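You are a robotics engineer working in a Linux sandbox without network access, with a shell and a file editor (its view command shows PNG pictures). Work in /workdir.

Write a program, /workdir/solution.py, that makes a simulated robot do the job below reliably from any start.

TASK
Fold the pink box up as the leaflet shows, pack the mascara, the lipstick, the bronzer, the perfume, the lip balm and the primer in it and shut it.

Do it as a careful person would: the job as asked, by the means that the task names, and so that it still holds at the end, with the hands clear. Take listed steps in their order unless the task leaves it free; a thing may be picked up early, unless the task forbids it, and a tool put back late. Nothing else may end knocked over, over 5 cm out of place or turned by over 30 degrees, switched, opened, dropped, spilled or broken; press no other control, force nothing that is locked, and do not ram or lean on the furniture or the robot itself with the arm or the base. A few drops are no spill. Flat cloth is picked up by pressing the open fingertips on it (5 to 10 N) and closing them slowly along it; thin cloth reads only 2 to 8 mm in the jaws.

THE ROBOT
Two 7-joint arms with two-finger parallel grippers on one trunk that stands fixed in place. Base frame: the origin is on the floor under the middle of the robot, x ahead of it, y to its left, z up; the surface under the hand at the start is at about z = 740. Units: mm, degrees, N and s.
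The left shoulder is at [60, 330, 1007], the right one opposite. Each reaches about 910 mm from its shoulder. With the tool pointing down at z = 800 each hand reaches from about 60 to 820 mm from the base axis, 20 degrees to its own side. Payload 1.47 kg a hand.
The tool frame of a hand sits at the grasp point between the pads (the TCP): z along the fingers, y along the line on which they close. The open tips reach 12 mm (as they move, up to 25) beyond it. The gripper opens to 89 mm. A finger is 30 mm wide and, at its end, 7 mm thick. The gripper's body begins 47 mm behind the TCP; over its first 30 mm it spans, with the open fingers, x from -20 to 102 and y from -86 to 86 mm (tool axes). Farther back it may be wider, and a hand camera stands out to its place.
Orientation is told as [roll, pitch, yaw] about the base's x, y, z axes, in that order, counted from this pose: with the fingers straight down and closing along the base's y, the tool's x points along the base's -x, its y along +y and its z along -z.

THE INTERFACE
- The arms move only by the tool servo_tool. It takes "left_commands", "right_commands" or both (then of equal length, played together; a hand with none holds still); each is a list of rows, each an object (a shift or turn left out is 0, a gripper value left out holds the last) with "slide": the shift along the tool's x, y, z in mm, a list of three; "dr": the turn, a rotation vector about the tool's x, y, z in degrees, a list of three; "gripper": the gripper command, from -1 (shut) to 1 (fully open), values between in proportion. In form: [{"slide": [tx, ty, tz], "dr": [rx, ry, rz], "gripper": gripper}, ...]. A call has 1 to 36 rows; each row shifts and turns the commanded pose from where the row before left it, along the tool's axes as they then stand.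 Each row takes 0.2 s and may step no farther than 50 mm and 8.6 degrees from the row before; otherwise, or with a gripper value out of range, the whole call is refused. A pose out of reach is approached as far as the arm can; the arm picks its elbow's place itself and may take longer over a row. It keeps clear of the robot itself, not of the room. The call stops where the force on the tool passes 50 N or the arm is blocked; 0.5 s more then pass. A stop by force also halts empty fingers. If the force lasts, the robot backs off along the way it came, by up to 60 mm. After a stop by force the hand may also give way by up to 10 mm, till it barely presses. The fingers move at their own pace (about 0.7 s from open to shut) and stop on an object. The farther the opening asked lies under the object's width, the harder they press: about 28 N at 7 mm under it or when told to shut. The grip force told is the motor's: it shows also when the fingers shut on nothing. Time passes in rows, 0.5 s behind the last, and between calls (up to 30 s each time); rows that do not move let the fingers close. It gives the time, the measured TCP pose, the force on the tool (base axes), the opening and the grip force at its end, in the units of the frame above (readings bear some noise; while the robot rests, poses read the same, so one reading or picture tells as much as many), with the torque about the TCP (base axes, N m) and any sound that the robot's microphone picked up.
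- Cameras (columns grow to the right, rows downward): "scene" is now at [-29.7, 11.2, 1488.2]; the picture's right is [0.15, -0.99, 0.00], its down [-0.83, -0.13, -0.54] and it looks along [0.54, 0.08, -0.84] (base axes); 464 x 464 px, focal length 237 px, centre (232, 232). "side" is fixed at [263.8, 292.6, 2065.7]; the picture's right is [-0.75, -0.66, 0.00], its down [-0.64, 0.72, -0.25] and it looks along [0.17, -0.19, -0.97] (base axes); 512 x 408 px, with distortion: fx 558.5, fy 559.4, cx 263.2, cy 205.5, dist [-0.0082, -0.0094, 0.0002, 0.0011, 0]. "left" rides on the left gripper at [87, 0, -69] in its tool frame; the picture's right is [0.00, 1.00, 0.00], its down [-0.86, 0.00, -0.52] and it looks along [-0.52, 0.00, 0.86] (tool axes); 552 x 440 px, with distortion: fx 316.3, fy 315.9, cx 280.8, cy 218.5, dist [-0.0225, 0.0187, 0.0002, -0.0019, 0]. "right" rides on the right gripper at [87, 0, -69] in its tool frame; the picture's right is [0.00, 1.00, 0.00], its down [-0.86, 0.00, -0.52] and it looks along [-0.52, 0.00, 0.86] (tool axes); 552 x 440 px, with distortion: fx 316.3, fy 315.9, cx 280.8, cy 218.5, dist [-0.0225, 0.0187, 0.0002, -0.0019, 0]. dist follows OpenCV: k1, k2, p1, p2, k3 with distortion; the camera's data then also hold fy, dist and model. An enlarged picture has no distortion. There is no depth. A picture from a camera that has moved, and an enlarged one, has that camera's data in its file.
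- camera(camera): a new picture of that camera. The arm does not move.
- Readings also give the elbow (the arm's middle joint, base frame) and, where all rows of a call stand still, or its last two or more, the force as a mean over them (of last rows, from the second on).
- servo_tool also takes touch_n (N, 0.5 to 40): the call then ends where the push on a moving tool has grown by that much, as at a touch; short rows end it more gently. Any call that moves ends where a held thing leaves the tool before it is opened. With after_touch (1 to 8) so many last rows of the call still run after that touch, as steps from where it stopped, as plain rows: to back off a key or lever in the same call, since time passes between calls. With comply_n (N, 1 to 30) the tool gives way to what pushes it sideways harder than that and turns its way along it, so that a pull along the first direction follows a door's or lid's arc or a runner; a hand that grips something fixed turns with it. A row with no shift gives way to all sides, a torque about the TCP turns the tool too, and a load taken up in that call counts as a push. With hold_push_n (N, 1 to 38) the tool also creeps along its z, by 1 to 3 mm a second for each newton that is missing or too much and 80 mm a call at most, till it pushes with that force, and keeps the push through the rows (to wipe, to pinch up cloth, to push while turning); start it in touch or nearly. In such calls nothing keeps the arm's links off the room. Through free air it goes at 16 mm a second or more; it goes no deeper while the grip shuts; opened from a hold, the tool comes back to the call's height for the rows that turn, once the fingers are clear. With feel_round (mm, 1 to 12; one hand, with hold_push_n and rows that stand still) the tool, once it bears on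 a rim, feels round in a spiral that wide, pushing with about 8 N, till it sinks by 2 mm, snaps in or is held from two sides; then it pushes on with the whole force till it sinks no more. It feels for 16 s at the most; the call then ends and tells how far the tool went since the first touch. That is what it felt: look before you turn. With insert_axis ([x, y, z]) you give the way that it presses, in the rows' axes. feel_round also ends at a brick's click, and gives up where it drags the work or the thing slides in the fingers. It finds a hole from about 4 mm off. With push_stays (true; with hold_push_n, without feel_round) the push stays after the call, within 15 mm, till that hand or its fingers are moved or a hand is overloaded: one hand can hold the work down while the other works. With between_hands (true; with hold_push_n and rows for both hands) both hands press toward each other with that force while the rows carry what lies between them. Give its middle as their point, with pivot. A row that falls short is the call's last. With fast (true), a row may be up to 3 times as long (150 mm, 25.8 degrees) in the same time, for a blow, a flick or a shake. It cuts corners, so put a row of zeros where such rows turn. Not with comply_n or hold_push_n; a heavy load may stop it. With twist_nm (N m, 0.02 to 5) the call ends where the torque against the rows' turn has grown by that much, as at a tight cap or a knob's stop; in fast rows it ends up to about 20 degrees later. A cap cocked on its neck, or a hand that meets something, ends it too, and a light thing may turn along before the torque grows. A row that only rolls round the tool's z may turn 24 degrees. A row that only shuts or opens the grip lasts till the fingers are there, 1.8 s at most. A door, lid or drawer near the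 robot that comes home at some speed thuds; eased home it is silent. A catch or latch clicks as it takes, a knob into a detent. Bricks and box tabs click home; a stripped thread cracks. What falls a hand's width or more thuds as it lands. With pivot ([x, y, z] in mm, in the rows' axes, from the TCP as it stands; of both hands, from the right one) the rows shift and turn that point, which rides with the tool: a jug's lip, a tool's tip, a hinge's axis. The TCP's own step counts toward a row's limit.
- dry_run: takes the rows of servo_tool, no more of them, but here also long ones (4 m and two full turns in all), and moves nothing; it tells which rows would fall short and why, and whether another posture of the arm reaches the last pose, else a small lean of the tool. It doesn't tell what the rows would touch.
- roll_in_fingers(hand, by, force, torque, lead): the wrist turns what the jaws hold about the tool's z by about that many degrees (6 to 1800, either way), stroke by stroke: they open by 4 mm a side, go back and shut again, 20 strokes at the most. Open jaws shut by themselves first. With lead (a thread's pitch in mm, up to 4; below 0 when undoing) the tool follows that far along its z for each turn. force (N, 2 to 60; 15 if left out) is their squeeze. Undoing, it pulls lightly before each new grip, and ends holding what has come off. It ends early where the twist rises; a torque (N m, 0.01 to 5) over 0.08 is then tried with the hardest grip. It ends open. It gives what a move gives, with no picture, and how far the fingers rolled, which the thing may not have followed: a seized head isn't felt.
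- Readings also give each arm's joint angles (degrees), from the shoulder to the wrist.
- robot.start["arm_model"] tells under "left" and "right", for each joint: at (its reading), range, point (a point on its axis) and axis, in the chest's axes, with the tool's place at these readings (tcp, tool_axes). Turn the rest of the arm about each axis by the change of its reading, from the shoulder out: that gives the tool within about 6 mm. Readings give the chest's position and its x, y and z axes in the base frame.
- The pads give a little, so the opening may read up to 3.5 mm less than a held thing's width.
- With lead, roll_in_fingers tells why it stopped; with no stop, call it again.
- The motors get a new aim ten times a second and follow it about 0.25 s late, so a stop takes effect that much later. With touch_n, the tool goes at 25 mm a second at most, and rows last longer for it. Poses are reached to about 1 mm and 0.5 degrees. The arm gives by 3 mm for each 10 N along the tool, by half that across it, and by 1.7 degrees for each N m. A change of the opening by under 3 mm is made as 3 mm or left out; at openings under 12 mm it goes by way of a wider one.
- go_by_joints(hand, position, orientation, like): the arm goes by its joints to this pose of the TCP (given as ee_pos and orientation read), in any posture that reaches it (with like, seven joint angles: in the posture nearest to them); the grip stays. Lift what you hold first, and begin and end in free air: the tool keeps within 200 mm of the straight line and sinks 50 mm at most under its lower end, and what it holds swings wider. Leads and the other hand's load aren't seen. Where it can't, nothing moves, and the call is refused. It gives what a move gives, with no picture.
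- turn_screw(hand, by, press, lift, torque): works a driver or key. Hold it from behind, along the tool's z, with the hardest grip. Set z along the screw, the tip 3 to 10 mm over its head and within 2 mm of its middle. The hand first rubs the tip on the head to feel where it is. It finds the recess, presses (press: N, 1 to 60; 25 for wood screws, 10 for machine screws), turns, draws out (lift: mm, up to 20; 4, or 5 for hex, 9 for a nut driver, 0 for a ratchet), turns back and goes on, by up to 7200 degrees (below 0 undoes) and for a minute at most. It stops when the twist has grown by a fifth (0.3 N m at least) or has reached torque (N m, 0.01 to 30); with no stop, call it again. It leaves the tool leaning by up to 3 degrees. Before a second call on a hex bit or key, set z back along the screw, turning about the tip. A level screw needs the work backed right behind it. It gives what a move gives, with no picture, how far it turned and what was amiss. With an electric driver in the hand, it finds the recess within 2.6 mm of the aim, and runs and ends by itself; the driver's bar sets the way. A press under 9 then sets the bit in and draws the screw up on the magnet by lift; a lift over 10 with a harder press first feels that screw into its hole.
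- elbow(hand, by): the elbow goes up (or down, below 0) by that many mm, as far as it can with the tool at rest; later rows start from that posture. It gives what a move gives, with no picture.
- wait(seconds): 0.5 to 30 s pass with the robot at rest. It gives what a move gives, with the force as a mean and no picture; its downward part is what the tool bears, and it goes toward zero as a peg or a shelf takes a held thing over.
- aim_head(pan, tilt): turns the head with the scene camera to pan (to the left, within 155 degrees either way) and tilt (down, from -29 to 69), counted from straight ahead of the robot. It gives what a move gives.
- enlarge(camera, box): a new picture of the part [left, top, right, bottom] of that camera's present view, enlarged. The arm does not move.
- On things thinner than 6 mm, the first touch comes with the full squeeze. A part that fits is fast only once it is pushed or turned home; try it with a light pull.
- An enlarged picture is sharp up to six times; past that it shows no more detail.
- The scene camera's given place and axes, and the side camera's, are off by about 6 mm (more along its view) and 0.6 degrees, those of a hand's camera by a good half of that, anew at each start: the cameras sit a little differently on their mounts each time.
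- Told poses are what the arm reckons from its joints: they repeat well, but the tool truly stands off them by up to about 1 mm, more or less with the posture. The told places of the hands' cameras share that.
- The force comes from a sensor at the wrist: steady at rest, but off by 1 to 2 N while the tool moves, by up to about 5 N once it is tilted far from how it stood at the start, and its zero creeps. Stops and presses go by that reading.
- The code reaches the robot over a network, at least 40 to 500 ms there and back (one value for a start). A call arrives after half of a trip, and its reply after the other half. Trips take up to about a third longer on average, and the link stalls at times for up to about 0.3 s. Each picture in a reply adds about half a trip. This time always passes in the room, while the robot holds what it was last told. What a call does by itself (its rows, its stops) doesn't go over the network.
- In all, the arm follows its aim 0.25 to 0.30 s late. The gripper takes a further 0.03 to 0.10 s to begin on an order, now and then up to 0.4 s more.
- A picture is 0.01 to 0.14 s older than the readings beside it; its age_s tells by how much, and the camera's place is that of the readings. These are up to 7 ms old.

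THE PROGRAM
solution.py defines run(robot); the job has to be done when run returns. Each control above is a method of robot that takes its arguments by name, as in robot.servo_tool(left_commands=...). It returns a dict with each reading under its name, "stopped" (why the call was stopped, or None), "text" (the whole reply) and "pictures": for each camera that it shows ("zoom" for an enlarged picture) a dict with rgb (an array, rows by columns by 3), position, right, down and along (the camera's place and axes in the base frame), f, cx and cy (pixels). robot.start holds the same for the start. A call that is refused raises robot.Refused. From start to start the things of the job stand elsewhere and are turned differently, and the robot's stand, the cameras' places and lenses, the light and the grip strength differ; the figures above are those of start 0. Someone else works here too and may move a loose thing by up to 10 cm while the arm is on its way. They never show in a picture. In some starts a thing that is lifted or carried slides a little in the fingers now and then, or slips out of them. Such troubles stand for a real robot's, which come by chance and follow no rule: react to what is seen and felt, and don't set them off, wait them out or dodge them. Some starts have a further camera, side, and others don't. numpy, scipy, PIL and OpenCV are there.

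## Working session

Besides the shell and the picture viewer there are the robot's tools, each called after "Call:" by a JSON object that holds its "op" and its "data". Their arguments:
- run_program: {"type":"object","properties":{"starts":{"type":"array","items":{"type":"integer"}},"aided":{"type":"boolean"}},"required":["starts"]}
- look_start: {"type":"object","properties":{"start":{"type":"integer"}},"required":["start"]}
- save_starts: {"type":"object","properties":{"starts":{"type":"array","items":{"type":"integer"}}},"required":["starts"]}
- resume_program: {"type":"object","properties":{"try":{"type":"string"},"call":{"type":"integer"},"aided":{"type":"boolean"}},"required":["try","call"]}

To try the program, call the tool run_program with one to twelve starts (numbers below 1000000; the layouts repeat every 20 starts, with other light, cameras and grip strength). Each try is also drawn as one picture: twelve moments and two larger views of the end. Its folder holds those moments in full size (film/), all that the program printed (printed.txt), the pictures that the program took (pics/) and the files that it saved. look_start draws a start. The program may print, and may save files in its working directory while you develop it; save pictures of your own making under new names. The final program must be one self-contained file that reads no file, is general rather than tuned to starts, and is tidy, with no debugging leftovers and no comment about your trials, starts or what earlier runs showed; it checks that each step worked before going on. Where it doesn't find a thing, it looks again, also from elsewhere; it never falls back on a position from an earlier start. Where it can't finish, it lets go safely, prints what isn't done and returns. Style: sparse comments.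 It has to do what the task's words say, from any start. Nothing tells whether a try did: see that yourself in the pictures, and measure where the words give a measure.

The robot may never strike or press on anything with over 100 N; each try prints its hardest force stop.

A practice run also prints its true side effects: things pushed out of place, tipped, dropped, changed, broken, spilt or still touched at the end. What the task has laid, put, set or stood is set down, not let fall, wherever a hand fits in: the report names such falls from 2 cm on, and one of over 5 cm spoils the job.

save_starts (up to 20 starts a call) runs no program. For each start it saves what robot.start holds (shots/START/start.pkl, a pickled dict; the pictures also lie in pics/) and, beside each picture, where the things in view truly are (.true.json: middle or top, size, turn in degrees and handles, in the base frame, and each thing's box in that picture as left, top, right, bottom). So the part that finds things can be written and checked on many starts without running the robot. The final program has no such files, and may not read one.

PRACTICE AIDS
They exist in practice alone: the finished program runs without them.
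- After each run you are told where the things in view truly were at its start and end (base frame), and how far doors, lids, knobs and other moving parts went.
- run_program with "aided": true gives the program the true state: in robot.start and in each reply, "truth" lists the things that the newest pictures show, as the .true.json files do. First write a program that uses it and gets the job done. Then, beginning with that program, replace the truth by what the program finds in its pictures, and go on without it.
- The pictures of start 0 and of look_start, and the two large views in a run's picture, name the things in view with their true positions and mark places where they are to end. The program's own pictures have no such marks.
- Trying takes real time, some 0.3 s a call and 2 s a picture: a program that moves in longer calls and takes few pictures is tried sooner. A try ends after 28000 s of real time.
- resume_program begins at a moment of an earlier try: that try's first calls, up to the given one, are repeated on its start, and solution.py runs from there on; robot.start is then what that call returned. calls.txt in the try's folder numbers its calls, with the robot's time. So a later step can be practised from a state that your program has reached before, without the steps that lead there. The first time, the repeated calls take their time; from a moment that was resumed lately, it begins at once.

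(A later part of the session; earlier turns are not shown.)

```bash
cd /workdir && sed -n 1,370p dev/fold.py
```

```text
SAFE = 110.0
FACE, PAD = 15.5, 6.5  # half the width and half the thickness of the shut fingertips
PITCH = 14.0
SIDES = {1: "left", -1: "right"}
WORLD = Frame(0, 0, 0)


class Job:
    def __init__(self, robot):
        self.cell = Cell(robot)
        self.eyes = Eyes(self.cell)
        self.left, self.right = self.cell.left, self.cell.right
        self.hands = {1: self.left, -1: self.right}
        (self.board, self.items), self.packed = things(), []
        self.box, self.home, self.nearest, self.guesses = None, None, None, []
        self.expected, self.seen = dict.fromkeys(CREASES, (0.0, 0.4)), dict.fromkeys(CREASES, 0.0)
        self.holder, self.anchor, self.held = None, None, None

    # Looking

    @property
    def shape(self):
        return vec(*self.box.origin[:2], self.box.yaw, *[angle for angle, _ in self.expected.values()])

    def expect(self, name, angle, play=7.0):
        self.expected[name] = angle, play

    def look(self, guesses=(), learn=False):
        """Fit the box to new pictures. Its creases may stand as one of the guesses says, and it may have been moved."""
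        points = np.vstack([outline @ R.T + t for _, outline, R, t in faces(self.shape, UP)])
        views = [self.eyes.zoom(np.vstack([points - 45, points + 45])), self.eyes.view("left"), self.eyes.view("right")]
        rivals = []  #D
        def fit(shape, guess, handicap):
            angles = [guess.get(name, angle) for name, (angle, _) in self.expected.items()]
            play = [10.0 if name in guess else play for name, (_, play) in self.expected.items()]
            merit, fitted = self.eyes.fit(views, vec(*shape[:3], *angles), play)
            if handicap: rivals.append('%s>%s:%.0f' % ([round(a) for a in guess.values()] or fitted[:3], [round(fitted[3 + CREASES.index(n)]) for n in guess], merit))  #D
            return merit - handicap, fitted, play, guess
        def best(*fits):
            return max(fits, key=lambda found: found[0])
        found = fit(self.shape, {}, 0)
        elsewhere = self.eyes.search(views, found[1], 130, self.box.yaw + np.arange(-36, 37, 4))
        if norm(elsewhere[:2] - found[1][:2]) + 2 * abs(elsewhere[2] - found[1][2]) > 14:
            found = best(found, fit(elsewhere, {}, 150))
        merit, fitted, play, guess = best(found, *[fit(found[1], guess, 70) for guess in guesses])
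        if learn and merit > 1000:
            self.eyes.fit(views, fitted, play, learn=True)
        fitted = judge(self, views, fitted, merit)  #D
        if rivals: log('      rivals', *rivals, 'WON' * bool(guess))  #D
        self.box, self.seen = Frame(*fitted[:3]), dict(zip(CREASES, fitted[3:]))
        for name in guess:
            self.expect(name, self.seen[name])
        if self.holder:
            self.anchor = self.holder.pose
        return merit, views

    def doubt(self, name, rest):
        self.guesses = [{name: angle} for angle in np.linspace(0, rest, 4)]

    def check(self, name, least):
        self.look(self.guesses)
        if self.seen[name] < least:
            raise Failed(f"the {name} stands at {self.seen[name]:.0f} degrees only")

    def survey(self):
        if self.box:
            self.cell.state = self.cell.robot.aim_head(pan=5, tilt=55)
            self.eyes.first = [self.eyes.view(name) for name in CAMERAS]
        flat = self.eyes.search(self.eyes.first, vec(490, 150, 0, *[0] * len(CREASES)), 200, range(-60, 61, 4))
        self.box = Frame(*self.eyes.fit(self.eyes.first, flat, [0.4] * len(CREASES), learn=True)[1][:3])
        self.find_board(self.eyes.first)
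        self.left.swing(Pose((min(self.box.origin[0] + 110, 640), self.box.origin[1] + 20, TABLE + 280), 180), 45)
        self.right.swing(self.lookout(self.board.at), 65)
        merit, views = self.look(learn=True)
        if merit < 600 or self.find_board(views) < LIKE:
            raise Failed("the blank or the board is not to be seen")
        self.nearest = min((outline @ R.T + t)[:, 0].min() for _, outline, R, t in faces(self.shape, UP))
        self.home = Frame(455, max(222.0, (self.board.at[:2] + self.board.outline(self.board.at[2]))[:, 1].max() + 185), 0)
        log('nearest', self.nearest, 'home', self.home.origin)  #D

    def lookout(self, at):
        out = at[:2] + (110, 0) - self.right.shoulder
        return Pose((*(self.right.shoulder + out * np.clip(norm(out), 540, 620) / norm(out)), TABLE + 280), -180, width=OPEN)

    def find_board(self, views):
        score, self.board.at = max((self.board.find(view, vec(500, -120), 0, 200) for view in views), key=lambda found: found[0])
        log('board', round(score, 2), self.board.at)  #D
        return score

    # Moving and holding

    def travel(self, hand, goal, height=SAFE):
        """Up, across and down to the goal, with the fingertips over the given height on the way."""
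        hand.sync()
        def over(pose):
            return pose.shifted(UP * max(0.0, TABLE + height - pose.tip()[2]))
        way = [over(hand.aim)] * 2 if hand.aim.tip()[2] < TABLE + height - 1 else []
        way.append(over(goal))
        guard = goal.shifted(UP * max(0.0, TABLE + min(height, 65) - goal.tip()[2]))
        if hand.move(*way, way[-1], guard, guard):
            raise Failed(f"the {hand.name} hand met something on its way")
        hand.sync()
        if norm(hand.aim.p - guard.p) > 1.5:
            hand.move(guard, guard)
        hand.tare()
        if norm(guard.p - goal.p) > 0.5 and hand.move(goal, step=5.0, touch_n=5):
            show(self, hand, 'came down')  #D
            raise Failed(f"the {hand.name} hand came down on something")

    def reach_out(self, goal):
        """Take the right hand there by its joints, as its elbow drifts outward in long moves."""
        def over(pose):
            return pose.shifted(UP * max(2.0, TABLE + 140 - pose.tip()[2]))
        self.right.sync()
        self.right.move(over(self.right.aim).opened(goal.width))
        self.right.swing(over(goal), 0, 125.0)
        self.travel(self.right, goal, 90)

    def lean(self, hand, u, v):
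        """The lean toward the robot that brings the place within the hand's reach."""
        return vec(-max(0.0, norm(self.box.world((u, v))[:2] - hand.shoulder) - 678) / 3.6, 0)

    def stand_by(self, hand, u, yaw, height=SAFE):
        v = hand.sign * 205
        self.travel(hand, self.box.pose((u, v, 130), yaw, lean=self.lean(hand, u + 20, v)), height)

    def hold(self, hand, u, v, yaw, lean=(0, 0), level=CARD, other=None):
        """Pin the box to the table, with the other hand standing by as told."""
        if self.held == (hand, u, v):
            return
        self.let_go()
        self.stand_by(self.hands[-hand.sign], *other)
        self.travel(hand, self.box.pose((u, v, level + 7), yaw, lean=lean))
        self.bear_down(hand, u, v, 32.0)

    def hold_wall(self):
        """Pinch the right side upright and pin the bottom beside it."""
        hand, u, v = self.right, 10, -101
        if self.held == (hand, u, v):
            return
        self.let_go()
        self.stand_by(self.left, 0, 270)
        def astride(out, width):
            return self.box.pose((u, v - out, CARD + 7), -180, width)
        self.travel(hand, astride(13, 60))
        hand.move(astride(9, 44), astride(5, 28), astride(2, 16), *[astride(0, 0)] * 3)
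        show(self, hand, 'pinched')  #D
        if hand.read("grip_width") < 1:
            raise Failed("the right side is not between the fingers")
        self.expect("right side", 89, 2)
        self.bear_down(hand, u, v, 30.0)

    def bear_down(self, hand, u, v, force):
        if not hand.press(-UP, 4.0, 14.0, 8.5, 3.3):
            raise Failed("there is nothing to hold down")
        self.holder, self.anchor, self.held = hand, hand.pose, (hand, u, v)
        hand.keep_pressing(force)
        self.follow()
        self.look(learn=self.expected["front"][0] == 0)
        show(self, hand, 'hold')  #D
        if norm(self.box.local(hand.pose.tip())[:2] - (u, v)) > 12:
            raise Failed("the box has moved")

    def follow(self):
        """The box slides on the table before it slides under the holding fingers."""
        if self.holder:
            now = self.holder.pose
            at = self.box.local(self.anchor.tip())
            self.box.yaw += now.yaw - self.anchor.yaw
            self.box.origin[:2] += (now.tip() - self.box.world(at))[:2]
            self.anchor = now

    def ease(self):
        hand = self.holder
        hand.sync()
        for _ in range(4):
            if hand.force[2] < 4:
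                break
            hand.shift(hand.force[2] / 3.5 * UP, step=3.0)
        self.follow()
        self.holder, self.held = None, None

    def let_go(self):
        hand = self.holder
        if hand:
            if hand.read("grip_width") > 1:
                self.ease()
                hand.move(*[hand.aim.opened(26)] * 4)
            self.holder, self.held = None, None
            hand.sync()
            hand.move(hand.aim.shifted(12 * UP), hand.aim.shifted(18 * UP), hand.aim.shifted(30 * UP), step=6.0)

    def slide(self, goal):
        """Drag the flat blank with a hand on each of its sides."""
        def on(frame, hand, z):
            return frame.pose((0, hand.sign * 120, z), hand.sign * 180)
        level = {}
        for hand in self.hands.values():
            self.travel(hand, on(self.box, hand, CARD + 7), 65)
        for hand in self.hands.values():
            if not hand.press(-UP, 4.0, 14.0, 8.5, 3.3):
                raise Failed("the blank is not there")
            level[hand] = hand.pose.tip()[2] - TABLE - 3.5
        n = int(1 + (norm(goal.origin - self.box.origin) + 2.2 * abs(goal.yaw - self.box.yaw)) // 9)
        way = [self.box.toward(goal, t) for t in (0, 0, *np.linspace(0, 1.1, n + 1))]
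        self.cell.play({hand: [on(frame, hand, level[hand]) for frame in way] for hand in level})
        self.cell.play({hand: [on(way[-1], hand, z) for z in (3, 8, 30, 70, 110)] for hand in level})
        self.box = self.box.toward(goal, 0.92)

    def drag(self, goal):
        """Take the box along by its right side."""
        hand = self.right
        self.hold_wall()
        self.ease()
        at, yaw = self.box.local(hand.aim.tip()), hand.aim.yaw - self.box.yaw
        hand.move(goal.pose(at + UP, yaw), step=10.0)
        hand.move(*[hand.aim.opened(26)] * 4)
        hand.shift(30 * UP, step=10.0)
        self.box = goal

    def bring_home(self, slack=35.0):
        """Bring the box square to the robot, clear of the board and within both hands' reach."""
        for _ in range(5):
            if norm(self.box.origin - self.home.origin) < slack and abs(self.box.yaw) < slack / 2.8:
                return
            if self.seen["right side"] < 40:
                self.let_go()
                self.slide(self.home)
            else:
                self.drag(self.home)
            self.look(learn=self.seen["front"] < 5)
        raise Failed("the box does not follow the hands")

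    def withdraw(self):
        """Let go and lift both hands clear."""
        self.let_go()
        for hand in self.hands.values():
            hand.sync()
            if 1 < hand.read("grip_width") < 70:
                hand.move(*[hand.aim.opened(hand.read("grip_width") + 16)] * 4)
            hand.shift(max(2.0, TABLE + 150 - hand.aim.tip()[2]) * UP, step=12.0)

    # Folding

    def raise_edge(self, hand, hinge, out, length, yaw, squeeze, lean=(0, 0), start=0.0):
        """Raise a panel to 45 degrees, a flat one by friction on its cut edge. Gives the poses for the fingers' leading corner."""
        hinge, out = vec(*hinge, 0), vec(*out, 0)
        def corner(r, z):
            return self.box.pose(hinge + out * (r + FACE) + z * UP, yaw, lean=lean)
        if start > 12:
            self.travel(hand, corner(length + 8, 6))
            hand.move(*[corner(length * cos(a), max(length * sin(a) - 10, 3)) for a in np.linspace(start, max(start, 45), 6)], step=6.0)
            return lambda r, z, slack=0.0: corner(r, z)
        for attempt in range(4):
            self.follow()
            self.travel(hand, corner(length + 6, 7), SAFE if attempt == 0 else 60)
            hand.press(-UP, 2.0, 9.0, 7.0, 3.3)
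            show(self, hand, 'table')  #D
            inward = -self.box.way(out)
            hand.shift(9 * inward + max(0.0, hand.force[2] - 1.5) / 3.3 * UP, step=2.5)
            for _ in range(5):
                missing = squeeze * (1 + 0.15 * attempt) + hand.force @ inward + 0.7 * max(0.0, hand.force[2])
                if missing < 1.5:
                    break
                hand.shift(min(4.0, missing / 2.2) * inward + np.clip((hand.force[2] - 3.0) / 5.0, -0.4, 1.0) * UP, step=2.0)
            self.follow()
            felt = (self.box.local(hand.pose.tip()) - hinge) @ out - FACE - length
            show(self, hand, 'edge felt %.1f' % felt)  #D
            if abs(felt) > 7:
                hand.shift(-10 * inward, step=5.0)
                raise Failed("a panel's edge is not where it was seen")
            give = hand.aim.p - corner(length + felt, 0).p
            arc = np.linspace(0, 45, 5 + int(length / 15))[1:]
            if hand.move(*[corner(felt + length * cos(a), length * sin(a)).shifted(give) for a in arc]):
                raise Failed("the hold on the box was overloaded")
            show(self, hand, 'lifted')  #D
            if norm(hand.force) > 1.8:
                return lambda r, z, slack=0.0: corner(r + felt, z).shifted(give * slack)
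            hand.shift(10 * UP - 10 * inward, step=5.0)
        raise Failed("a panel would not come up")

    def crease(self, hand, name, length, yaw, angle, along=0.0, squeeze=14.0, lean=(0, 0)):
        """Raise a panel and bend it over to the angle, as it springs back by half."""
        _, point, out, _ = PANELS[name]
        hinge = vec(*point) + along * abs(vec(*out[::-1])) - 0.5 * vec(*out)
        corner = self.raise_edge(hand, hinge, out, length, yaw, squeeze, lean, self.seen[name])
        def behind(a):
            r = np.interp(a, [50, 90, 135, 160], [length, length - 12, length - 12, length - 4])
            return corner(r * cos(a) + CARD / 2 * sin(a), r * sin(a) + CARD / 2 * (1 - cos(a)), np.interp(a, [50, 90], [1, 0]))
        hand.move(*[behind(a) for a in (*range(50, angle + 1, 5), angle)], step=8.0)
        show(self, hand, 'over')  #D
        hand.move(*[behind(a) for a in np.linspace(angle, 90, 7)[1:]], corner(length, length - 8), corner(length + 5, 60), step=8.0)
        self.expect(name, 0.53 * (angle - 11))
        self.check(name, 0.53 * (angle - 11) - 16)

    def hold_bottom(self, s):
        self.hold(self.hands[s], 0, s * 70, s * 270, other=(0, -s * 270))

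    def fold_side(self, s):
        self.doubt(f"{SIDES[s]} side", 73)
        self.bring_home()
        self.hold_bottom(-s)
        self.crease(self.hands[s], f"{SIDES[s]} side", 43.0, s * 270, 150)

    def fold_ear(self, s, end):
        hand, hinge, name = self.hands[s], vec(end * 68.7, s * 104, 11), f"{SIDES[s]} {'back' if end > 0 else 'front'} ear"
        self.doubt(name, 89)
        self.bring_home()
        if s > 0:
            self.hold_wall()
        else:
            self.hold_bottom(1)
        def finger(a, gap=0.0):
            along, normal = vec(end * cos(a), -s * sin(a), 0), vec(end * sin(a), s * cos(a), 0)
            size = max(FACE * abs(normal[1]) + PAD * abs(normal[0]), 8 * abs(normal[1]) + 13 * abs(normal[0]))
            return self.box.pose(hinge + np.interp(a, [0, 90], [30, 36]) * along + (CARD / 2 + size + gap) * normal, s * 270)
        self.follow()
        self.travel(hand, finger(-10, 22), 75)
        hand.move(*[finger(a) for a in np.linspace(-10, 180, 20)], step=10.0)
        show(self, hand, 'ear')  #D
        hand.move(*[finger(a) for a in np.linspace(180, 75, 7)[1:]], finger(75).shifted(64 * UP), step=16.0)
        self.expect(name, 89)
        self.expect(f"{SIDES[s]} side", 58)
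        self.check(name, 72)

    def doubt_front(self):
        stands = (0, 0, 0), (12, 18, 1), (35, 25, 3), (48, 45, 20), (50, 50, 58), (90, 73, 107)
        self.guesses = [dict(zip(("front", "top", "inner"), angles)) for angles in stands]

    def raise_front(self):
        hand = self.left
        self.doubt_front()
        self.bring_home()
        self.hold_wall()
        if self.seen["front"] + self.seen["top"] > 18:
            return
        corner = self.raise_edge(hand, (-72, -40), (-1, 0), 89.0, 180, 13.5)
        def lift(a):
            z = np.interp(a, [45, 65], [89, 74]) * sin(a) + CARD / 2 * (1 - cos(a))
            return corner(89 * cos(a) + CARD / 2, z, np.interp(a, [45, 65], [1, 0]))
        hand.move(*[lift(a) for a in (50, 55, 60, 65)], step=8.0)
        show(self, hand, 'up')  #D
        hand.move(corner(60, 52), corner(85, 30), corner(100, 22), step=12.0)
        self.follow()
        for name, angle in (("front", 12), ("top", 18), ("inner", 1)):
            self.expect(name, angle)
        self.check("front", 6)

    def fold_front(self):
        self.doubt_front()
        if self.seen["front"] < 80:
            self.bring_home()
            self.hold_wall()
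            self.roll_front()
        self.lock_front()

    def roll_front(self):
        """One finger rolls the strip over the ears. The other pushes the left side in under the wall's top,
        which then stops short of level, so that the inner crease bends and the tabs clear the bottom."""
        hand, width, skew, inward = self.left, 86.0, 25.0, 0.0
        def fingers(u, z, z_outer, out=0.0):
            lean = np.degrees(np.arcsin((z - z_outer) / width))
            outer = (u + width * cos(lean) * sin(skew), 96 + out - inward + FACE * sin(skew), z_outer)
            return self.box.pose(outer, 180 - skew, width, -1, lean * vec(sin(skew), cos(skew)))
        if self.seen["inner"] < 30:
            start, *stages = [(-190, 14, 10, 44), [(-163, 16, 10, 44), (-148, 38, 18, 44), (-128, 58, 26, 42), (-108, 68, 30, 38),
                                                   (-98, 70, 31, 24), (-88, 72, 32, 12), (-78, 73, 32, 2)],
                              [(-68, 72, 32), (-60, 70, 32), (-50, 68, 30)], [(-40, 63, 28), (-30, 55, 25)], [(-24, 47, 22), (-21, 41, 20)]]
```

```bash
cd /workdir && sed -n 370,730p dev/fold.py
```

```text
                              [(-68, 72, 32), (-60, 70, 32), (-50, 68, 30)], [(-40, 63, 28), (-30, 55, 25)], [(-24, 47, 22), (-21, 41, 20)]]
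        else:
            start, *stages = [(-145, 25, 20, 44), [(-118, 30, 24, 40), (-108, 34, 26, 20), (-98, 38, 28, 2)],
                              [(-88, 42, 28), (-82, 49, 28), (-66, 50, 28)], [(-45, 47, 25), (-28, 41, 20)]]
        self.travel(hand, fingers(*start), 75)
        for stage in stages + [[(-22, 34, 18), (-24, 28, 16)], [(-28, 21, 14), (-33, 16, 12)], [(-39, 12, 11), (-44, 10, 10)]]:
            stopped = hand.move(*[fingers(*q) for q in stage], step=6.0)
            self.follow()
            show(self, hand, 'roll %d' % stage[-1][0], 1); peek(self, 'roll', 'left')  #D
            if stopped or hand.force[2] > 25:
                raise Failed("the front strip does not roll over")
            inward += np.clip((5.5 - hand.force @ self.box.way((0, 1))) / 1.5, -2, 2)
        def inside(a, width=86.0):
            return self.box.pose((-59 + FACE * cos(a), 50 + FACE * sin(a), 10), 180 + a, width, 1)
        hand.move(*[inside(a) for a in range(-25, 91, 8)], step=6.0)
        self.follow()
        show(self, hand, 'turned', 1); peek(self, 'turned', 'left')  #D
        hand.move(*[inside(90, width) for width in (74, 62, 50, 38, 26, 26)], *[self.box.pose((-68.3, 65.5, 16), 270)] * 4)
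        show(self, hand, 'squeezed'); peek(self, 'squeezed', 'left')  #D
        if not 6 < hand.read("grip_width") < 15:
            raise Failed("the doubled wall does not close up")
        self.let_go()
        hand.press(-UP, 15.0, 9.0, 4.0, 3.0)
        for name, angle, play in (("front", 90, 2), ("top", 71, 4), ("inner", 109, 4), ("left side", 89, 2)):
            self.expect(name, angle, play)

    def lock_front(self):
        """Press the tabs into their slots while the left hand still squeezes the doubled wall."""
        left, right = self.left, self.right
        self.stand_by(right, -68, -270)
        self.look()
        self.travel(right, self.box.pose((-68, -74, 55), -270), 75)
        right.press(-UP, 8.0, 14.0, 6.0, 3.3)
        right.keep_pressing(32.0)
        show(self, right, 'top'); peek(self, 'top', 'left')  #D
        left.move(*[left.aim.opened(24)] * 3)
        right.keep_pressing(35.0)
        show(self, right, 'top'); peek(self, 'top', 'left')  #D
        self.travel(left, self.box.pose((0, 205, 130), 270))
        right.press(-UP, 43.0, 11.0)
        show(self, right, 'firm')  #D
        right.move(*[right.aim.shifted(z * UP) for z in (18, 30, 48)], step=6.0)
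        show(self, right, 'off')  #D
        for name, angle in (("front", 89), ("top", 89), ("inner", 90), ("left side", 89)):
            self.expect(name, angle, 2)
        self.check("front", 82)
        if self.cell.clicks < 2:
            raise Failed("the tabs did not click home")

    def draw_near(self):
        """Bring the lid within reach, with the box's front no nearer than the blank's lay."""
        self.home = Frame(np.clip(self.nearest + 78, 400, 455), self.home.origin[1], 0)
        self.bring_home(9.0)

    def fold_wing(self, s):
        hand, holder = self.hands[s], self.hands[-s]
        self.doubt(f"{SIDES[s]} wing", 90)
        self.bring_home()
        self.hold(holder, 190, -s * 68, -s * 270, self.lean(holder, 190, -s * 68), other=(190, s * 270))
        self.crease(hand, f"{SIDES[s]} wing", 33.0, s * 270, 180, 190, lean=self.lean(hand, 190, s * 80))

    def fold_flap(self):
        """The flap is bent to a right angle only: its spring against the front wall keeps the lid shut."""
        self.doubt("flap", 45)
        self.bring_home()
        self.hold(self.right, 170, 0, 0, (-20, -12), CARD + 5, other=(280, 180))
        self.crease(self.left, "flap", 33.0, 180, 95, 5, 19.0, self.lean(self.left, 300, 5))

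    def fold_back(self):
        """Lead the lid up by its flap, drawn taut so that the back wall bends and not the lid's own crease."""
        hand = self.left
        self.doubt("back", 39)
        self.bring_home()
        self.hold(self.right, -15, -30, 0, (-15, -20), CARD + 7, other=(240, 270))
        def pinch(a, taut=2.0, width=0.0):
            flap, r = np.clip(a + 46, 90, 126), 175.5 + taut
            u, z = 71.5 + r * cos(a) + 6 * cos(flap), CARD / 2 + r * sin(a) + 6 * sin(flap)
            return self.box.pose((u, 50, z), 270, width, lean=(90 - flap, 0))
        def astride(width):
            return self.box.pose((247 - min(8, width / 2), 50, 7.5), 270, width, -1)
        start = self.seen["back"]
        if start < 6:
            self.travel(hand, astride(50), 60)
            hand.move(astride(36), astride(24), astride(14), *[pinch(0, 0)] * 3)
        else:
            self.travel(hand, pinch(start, 0, 66), 170)
            hand.move(*[pinch(start, 0)] * 5)
        show(self, hand, 'pinched')  #D
        if hand.read("grip_width") < 1:
            raise Failed("the flap is not between the fingers")
        for part in np.array_split(np.arange(start + 3, 97, 3), 4):
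            if hand.move(*[pinch(a) for a in part], carrying=True):
                raise Failed("the flap has slipped out of the fingers")
            self.follow()
            show(self, hand, 'arc')  #D
        peek(self, 'arc', 'right')  #D
        hand.move(*[pinch(a, 0) for a in range(90, 40, -5)])
        hand.move(*[pinch(45, 0, 26)] * 3)
        hand.shift(45 * UP, step=12.0)
        self.expect("back", 36, 10)
        self.expect("lid", 0, 3)
        self.expect("flap", 42)
        self.let_go()
        self.stand_by(hand, 0, 270, 190)
        self.check("back", 24)

    # Packing

    def level(self, at):
        """The height of what lies under this place."""
        for frame, half, level in ((self.box, (71, 101), CARD), (Frame(*self.board.at), (125, 100), self.board.height)):
            if (abs(frame.local(vec(*at[:2], 0))[:2]) < half).all():
                return level
        return 0.0

    def spot(self, item, view, near, far):
        score, at = item.find(view, near, self.level(near), far)
        if far > 30:
            score, at = item.find(view, at, self.level(at), 16)
        told(self, item, score, at, 'spot %d' % far)  #D
        return at if score > item.sure and at[0] > min(self.nearest, self.board.at[0] - 160) else None

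    def locate(self, item):
        """Look for the thing from above the board, then the box, then around them; note the others on the way."""
        board = self.board.at[:2]
        for near in (board, self.box.origin[:2], board + (-110, 60), board + (0, -170), board + (130, 60)):
            self.reach_out(self.lookout(near))
            view = self.eyes.view("right")
            for other in self.items:
                at = self.spot(other, view, near, 220) if other is item or other not in self.packed else None
                if at is not None:
                    other.at = at
            if item.at is not None:
                return
        raise Failed(f"the {item.name} is not to be seen")

    def room(self, item, at, yaw, spare):
        """How far the other things and the box's walls stay from the thing, and how far from the fingers beside it."""
        rings = [other.at[:2] + other.outline(other.at[2]) for other in self.items if other is not item and other.at is not None]
        rings.append(np.array([self.box.world(q)[:2] for q in both_sides([(-63.5, 100), (67, 100)])]))
        points = np.vstack([ring + t * (np.roll(ring, 1, 0) - ring) for ring in rings for t in np.arange(0, 1, len(ring) / 120)])
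        points = abs((points - at[:2]) @ spin(yaw)[:2, :2])
        body = np.linalg.norm(points, axis=1) - item.across / 2 if item.disc else (points - (item.along / 2, item.across / 2)).max(1)
        return body.min(), (points - (FACE, (item.across + spare) / 2 + 13)).max(1).min()

    def grasp(self, item, z, about=-160, play=90):
        """The pose over the thing with a yaw about the given one, shifted along it and opened so that the fingers have room."""
        def merit(yaw, at):
            return min(10.0, self.room(item, at, yaw, 26)[1]) - abs(yaw + 130) / 50 - norm(at - item.at[:2]) / 3
        square = about + wrap(2 * (item.at[2] - 90 * (item.along < item.across) - about)) / 2
        yaws = about + np.arange(-play, play + 1, 10) if item.disc else [square]
        shifts = range(-20, 21, 4) if item.along > 50 else [0]
        grips = [(yaw, item.at[:2] + shift * vec(cos(yaw), sin(yaw))) for yaw in yaws for shift in shifts]
        yaw, at = max(grips, key=lambda grip: merit(*grip))
        spare = np.clip(20 + 2 * self.room(item, at, yaw, 26)[1], 7, 26)
        return WORLD.pose((*at, z), yaw, item.across, lean=PITCH * vec(cos(yaw), sin(yaw))).opened(item.across + spare)

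    def slot(self, item):
        """The free place in the box that is nearest to the one meant for the thing."""
        def merit(q):
            return min(4.0, *self.room(item, self.box.world(q), self.box.yaw - 90, 7)) - norm(q - item.slot) / 30
        rough = max(grid((-42, -72), (47, 81), 4, 0)[..., :2].reshape(-1, 2), key=merit)
        return max(grid(rough - 3, rough + 4, 1, 0)[..., :2].reshape(-1, 2), key=merit)

    def inside(self, item):
        return item.at is not None and (abs(self.box.local(vec(*item.at[:2], 0))[:2]) < (51, 86)).all()

    def sight(self, item):
        """Hover over the thing and find it again from there. Gives a grasp that needs no wide turn of the hand."""
        for _ in range(4):
            if item.at is None:
                self.locate(item)
            hover = self.grasp(item, 95)
            self.reach_out(hover)
            last, item.at = item.at, self.spot(item, self.eyes.view("right"), item.at, 30)
            if item.at is not None and norm(item.at[:2] - last[:2]) < 12:
                down = self.grasp(item, self.level(item.at) + 7, hover.yaw, 0)
                if abs(down.yaw - hover.yaw) < 9:
                    return down
        raise Failed(f"the {item.name} does not show clearly")

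    def push_clear(self, item, yaw):
        """Push a hemmed-in thing along its length with the shut fingertips."""
        hand, at, level = self.right, item.at[:2], self.level(item.at)
        def merit(way):
            behind, ahead = self.room(item, at - 38 * way, yaw, 9)[0], self.room(item, at + 55 * way, yaw, 9)[1]
            return 5 * min(behind + 2, 0.0) + min(ahead, 10.0) - 40 * (self.level(at + 55 * way) != level)
        way = max((s * vec(cos(yaw), sin(yaw)) for s in (1, -1)), key=merit)
        item.at = None
        self.travel(hand, WORLD.pose((*(at - (item.along / 2 + FACE + 6) * way), level + 6), yaw), 65)
        hand.shift(48 * vec(*way, 0), step=5.0, touch_n=10)
        hand.shift(-6 * vec(*way, 0))

    def pack(self, item):
        hand, shut = self.right, item.across - 9
        def over_box(place, z, opening=shut):
            return self.box.pose((*place, z), -90, item.across, lean=(0, -PITCH)).opened(opening)
        def carry(*way, **options):
            stopped = hand.move(*way, carrying=True, **options)
            if hand.read("grip_width") < shut + 2.5:
                raise Failed(f"the {item.name} is not in the fingers")
            return stopped
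        self.guesses = []
        self.bring_home(70.0)
        down = self.sight(item)
        grip, level = down.opened(item.across).tip(), self.level(item.at)
        _, room = self.room(item, grip, down.yaw, 9)
        if room < 0 and self.inside(item):
            return self.packed.append(item)
        if room < -3:
            self.push_clear(item, down.yaw)
            raise Failed(f"the {item.name} is hemmed in")
        up = down.shifted((57 - level) * UP).opened(shut)
        shift = (grip[:2] - item.at[:2]) @ vec(cos(down.yaw), sin(down.yaw))
        log('   ', item.name, 'yaw %.0f shift %.0f spare %.0f room %.1f' % (down.yaw, shift, down.width - item.across, self.room(item, grip, down.yaw, 9)[1]))  #D
        try:
            self.travel(hand, down, 65)
            carry(*[down.opened(shut)] * 3)
            log(item.name, 'grip', hand.read('grip_width'), hand.read('gripper_force'))  #D
            way = [] if self.inside(item) else [over_box((-5, -170), 66)]
            if carry(up, up, *way, *[over_box(self.slot(item), 66)] * 2, step=25.0):
                raise Failed(f"the {item.name} met something on its way")
            _, views = self.look()
            held = self.box.local(hand.pose.tip())
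            score, at = item.find(views[2], self.box.world(held + (0, shift, 0)), held[2] - 7, 24)
            astray = vec(0, self.box.local(vec(*at[:2], 0))[1] - held[1] if score > LIKE else shift)
            told(self, item, score, at, 'held %s' % (self.box.local(vec(*at[:2], 0)) - held)[:2])  #D
            place = self.slot(item)
            carry(*[over_box(place - astray, 60)] * 2, step=10.0)
            hand.tare()
            carry(over_box(place - astray, CARD + 3), step=5.0, touch_n=3)
            show(self, hand, 'down')  #D
            if hand.pose.tip()[2] > TABLE + CARD + 17:
                carry(over_box(place, 66), over_box((-5, -170), 66), up, up, step=25.0)
                raise Failed(f"the {item.name} does not go down into its place")
        except Failed:
            item.at = None
            if hand.read("grip_width") > shut + 2.5 and hand.aim.width == shut:
                hand.tare()
                hand.shift((TABLE + level + 3 - hand.pose.tip()[2]) * UP, step=5.0, touch_n=3)
            raise
        hand.move(*[hand.aim.opened(item.across + 7)] * 2)
        hand.move(hand.aim.shifted(20 * UP), *[over_box(place, 95, item.across + 7)] * 2, step=15.0)
        item.at = self.spot(item, self.eyes.view("right"), self.box.world(place), 30)
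        if item.at is not None: log('    placed', self.box.local(vec(*item.at[:2], 0))[:2], place)  #D
        hand.move(over_box((-5, -170), 95, item.across + 7))
        if not self.inside(item):
            raise Failed(f"the {item.name} is not in the box")
        self.packed.append(item)

    def count(self):
        """Go over the box once more, and pack what does not show in it."""
        self.reach_out(self.lookout(self.box.origin))
        _, views = self.look()
        for item in self.items:
            item.at = self.spot(item, views[2], self.box.origin, 100)
            if not self.inside(item):
                item.at, self.packed = None, [other for other in self.packed if other is not item]
        for item in self.items:
            if item not in self.packed:
                self.pack(item)

    # Shutting

    def shut(self):
        stands = (36, 0, 45), (48, 18, 45), (55, 40, 48), (75, 58, 50), (88, 76, 95), (88, 92, 87)
        self.guesses = [dict(zip(("back", "lid", "flap"), angles)) for angles in stands]
        if self.seen["lid"] < 70:
            self.bring_home(70.0)
            self.swing_lid()
        else:
            self.travel(self.left, self.box.pose((-45, 0, 85), 270), 150)
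            self.left.move(self.box.pose((-45, 0, 45), 270), step=4.0, touch_n=10)
        for name, angle in (("back", 88), ("lid", 92), ("flap", 87)):
            self.expect(name, angle, 4)
        self.stand_by(self.left, 0, 270)
        self.stand_by(self.right, 0, -90)
        self.check("lid", 86)
        if self.seen["back"] < 80:
            raise Failed("the lid has sprung open")

    def swing_lid(self):
        """The left hand sweeps the lid over and straddles it and the back wall; the right one stops the box, then tucks the flap in."""
        left, right = self.left, self.right
        def on_lid(back, lid, r, off=1.5):
            return vec(71.6, 1.5) + 43 * vec(cos(back), sin(back)) + r * vec(cos(back + lid), sin(back + lid)) \
                + off * vec(sin(back + lid), -cos(back + lid))
        def finger(u, z, yaw=192, lean=0):
            size = FACE * abs(cos(yaw)) + PAD * abs(sin(yaw))
            return self.box.pose((u + size * cos(lean), 0, z - size * sin(lean)), yaw, 86, -1, (lean, 0))
        def straddle(slope, back=75.0):
            drop = (8.5 + 1.5 * sin(slope)) * cos(slope) - (back - 72) * sin(slope)
            return self.box.pose((back, 0, 37), 270, 86, 1, (slope + np.degrees(np.arcsin(drop / 86)), 0))
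        def bumper(u):
            return self.box.pose((u - FACE * cos(28), 0, 11), 0, 80, lean=(-28, 0))
        def horn(u, z):
            return self.box.pose((u - FACE * cos(22), -10, z - FACE * sin(22)), 0, lean=(-22, 0))
        def on_flap(flap, off=1.5):
            a = 160 + flap
            return on_lid(90, 70, 133, 0) + 23 * vec(cos(a), sin(a)) + off * vec(sin(a), -cos(a))

        self.travel(right, bumper(-95), 90)
        self.look()
        right.move(bumper(-75), step=6.0)
        back, lid = self.seen["back"], self.seen["lid"]
        u, z = on_lid(back, lid, 116)
        self.travel(left, finger(max(u, on_lid(back, lid, 133)[0]) + 28, z), 190)
        left.tare()
        way = [(a, lid + (12 - lid) * (a - back) / (90 - back), 116) for a in np.linspace(back, 90, 7)]
        left.move(*[finger(*on_lid(*q)) for q in way + [(90, 25, 116), (90, 34, 114), (90, 45, 110), (90, 53, 104)]], step=10.0)
        show(self, left, 'lid', -1); peek(self, 'lid', 'right')  #D
        right.move(bumper(-90), bumper(-115).shifted(30 * UP).opened(0), step=12.0)
        left.move(finger(*on_lid(90, 59, 101), 205, 5), finger(*on_lid(90, 63, 97), 235, 10), finger(*on_lid(90, 67, 88), 270, 20),
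                  straddle(22, 79), straddle(20), step=6.0)
        show(self, left, 'straddle', 1); peek(self, 'straddle', 'right')  #D
        right.move(horn(-110, 95), horn(*on_flap(46, 12)), step=15.0)
        right.tare()
        right.move(*[horn(*on_flap(a)) for a in range(47, 96, 6)], step=5.0)
        for _ in range(3):
            span = self.box.local(left.pose.tip(1))[0] - self.box.local(right.pose.tip() - FACE * right.pose.axes[:, 0])[0]
            if abs(span - 132.5) < 0.6:
                break
            right.shift(self.box.way((min(1.2 * (span - 132.5), 6), 0)), step=3.0)
        show(self, right, 'in %.1f' % span); peek(self, 'in', 'right')  #D
        self.cell.play({left: [straddle(20 - 1.5 * i) for i in range(1, 7)],
                        right: [right.aim.shifted(-2.5 * i * UP) for i in range(1, 7)]})
        left.move(straddle(8), step=3.0)
        show(self, left, 'down', 1); peek(self, 'down', 'right')  #D
        right.move(right.aim.shifted(self.box.way((-12, 0, 4))), right.aim.shifted(self.box.way((-50, 0, 25))), step=6.0)
        left.move(straddle(4, 76), *[straddle(0, 76)] * 3, step=3.0)
        show(self, left, 'shut', 1)  #D
        left.move(left.aim.shifted(self.box.way((2, 0, 12))), step=3.0)

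    def steps(self):
        return [("finding the box", self.survey), ("laying the blank out", partial(self.bring_home, 7.0)),
                *[(f"the {SIDES[s]} side", partial(self.fold_side, s)) for s in (-1, 1)],
                *[(f"a {SIDES[s]} ear", partial(self.fold_ear, s, end)) for s, end in ((-1, -1), (-1, 1), (1, 1), (1, -1))],
                ("the front wall", self.raise_front), ("the inner wall and its tabs", self.fold_front),
                ("drawing the box near", self.draw_near),
                *[(f"the {SIDES[s]} wing", partial(self.fold_wing, s)) for s in (1, -1)],
                ("the flap", self.fold_flap), ("the back wall", self.fold_back),
                *[(f"packing the {item.name}", partial(self.pack, item)) for item in self.items],
                ("checking the contents", self.count), ("shutting the lid", self.shut)]

    def attempt(self, step, tries=6):
        """Gives the last trouble if the step can't be done."""
        trouble = None
        for _ in range(tries):
            try:
                if trouble:
                    self.withdraw()
                    if self.home:
                        for hand in self.hands.values():
                            self.stand_by(hand, 0, hand.sign * 270, 190)
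                        self.look(self.guesses)
                step()
                return None
            except (Failed, self.cell.robot.Refused) as failure:
                trouble = str(failure)
                log('FAILED', trouble, 'n=%d' % self.cell.robot.n)  #D
        return trouble
```

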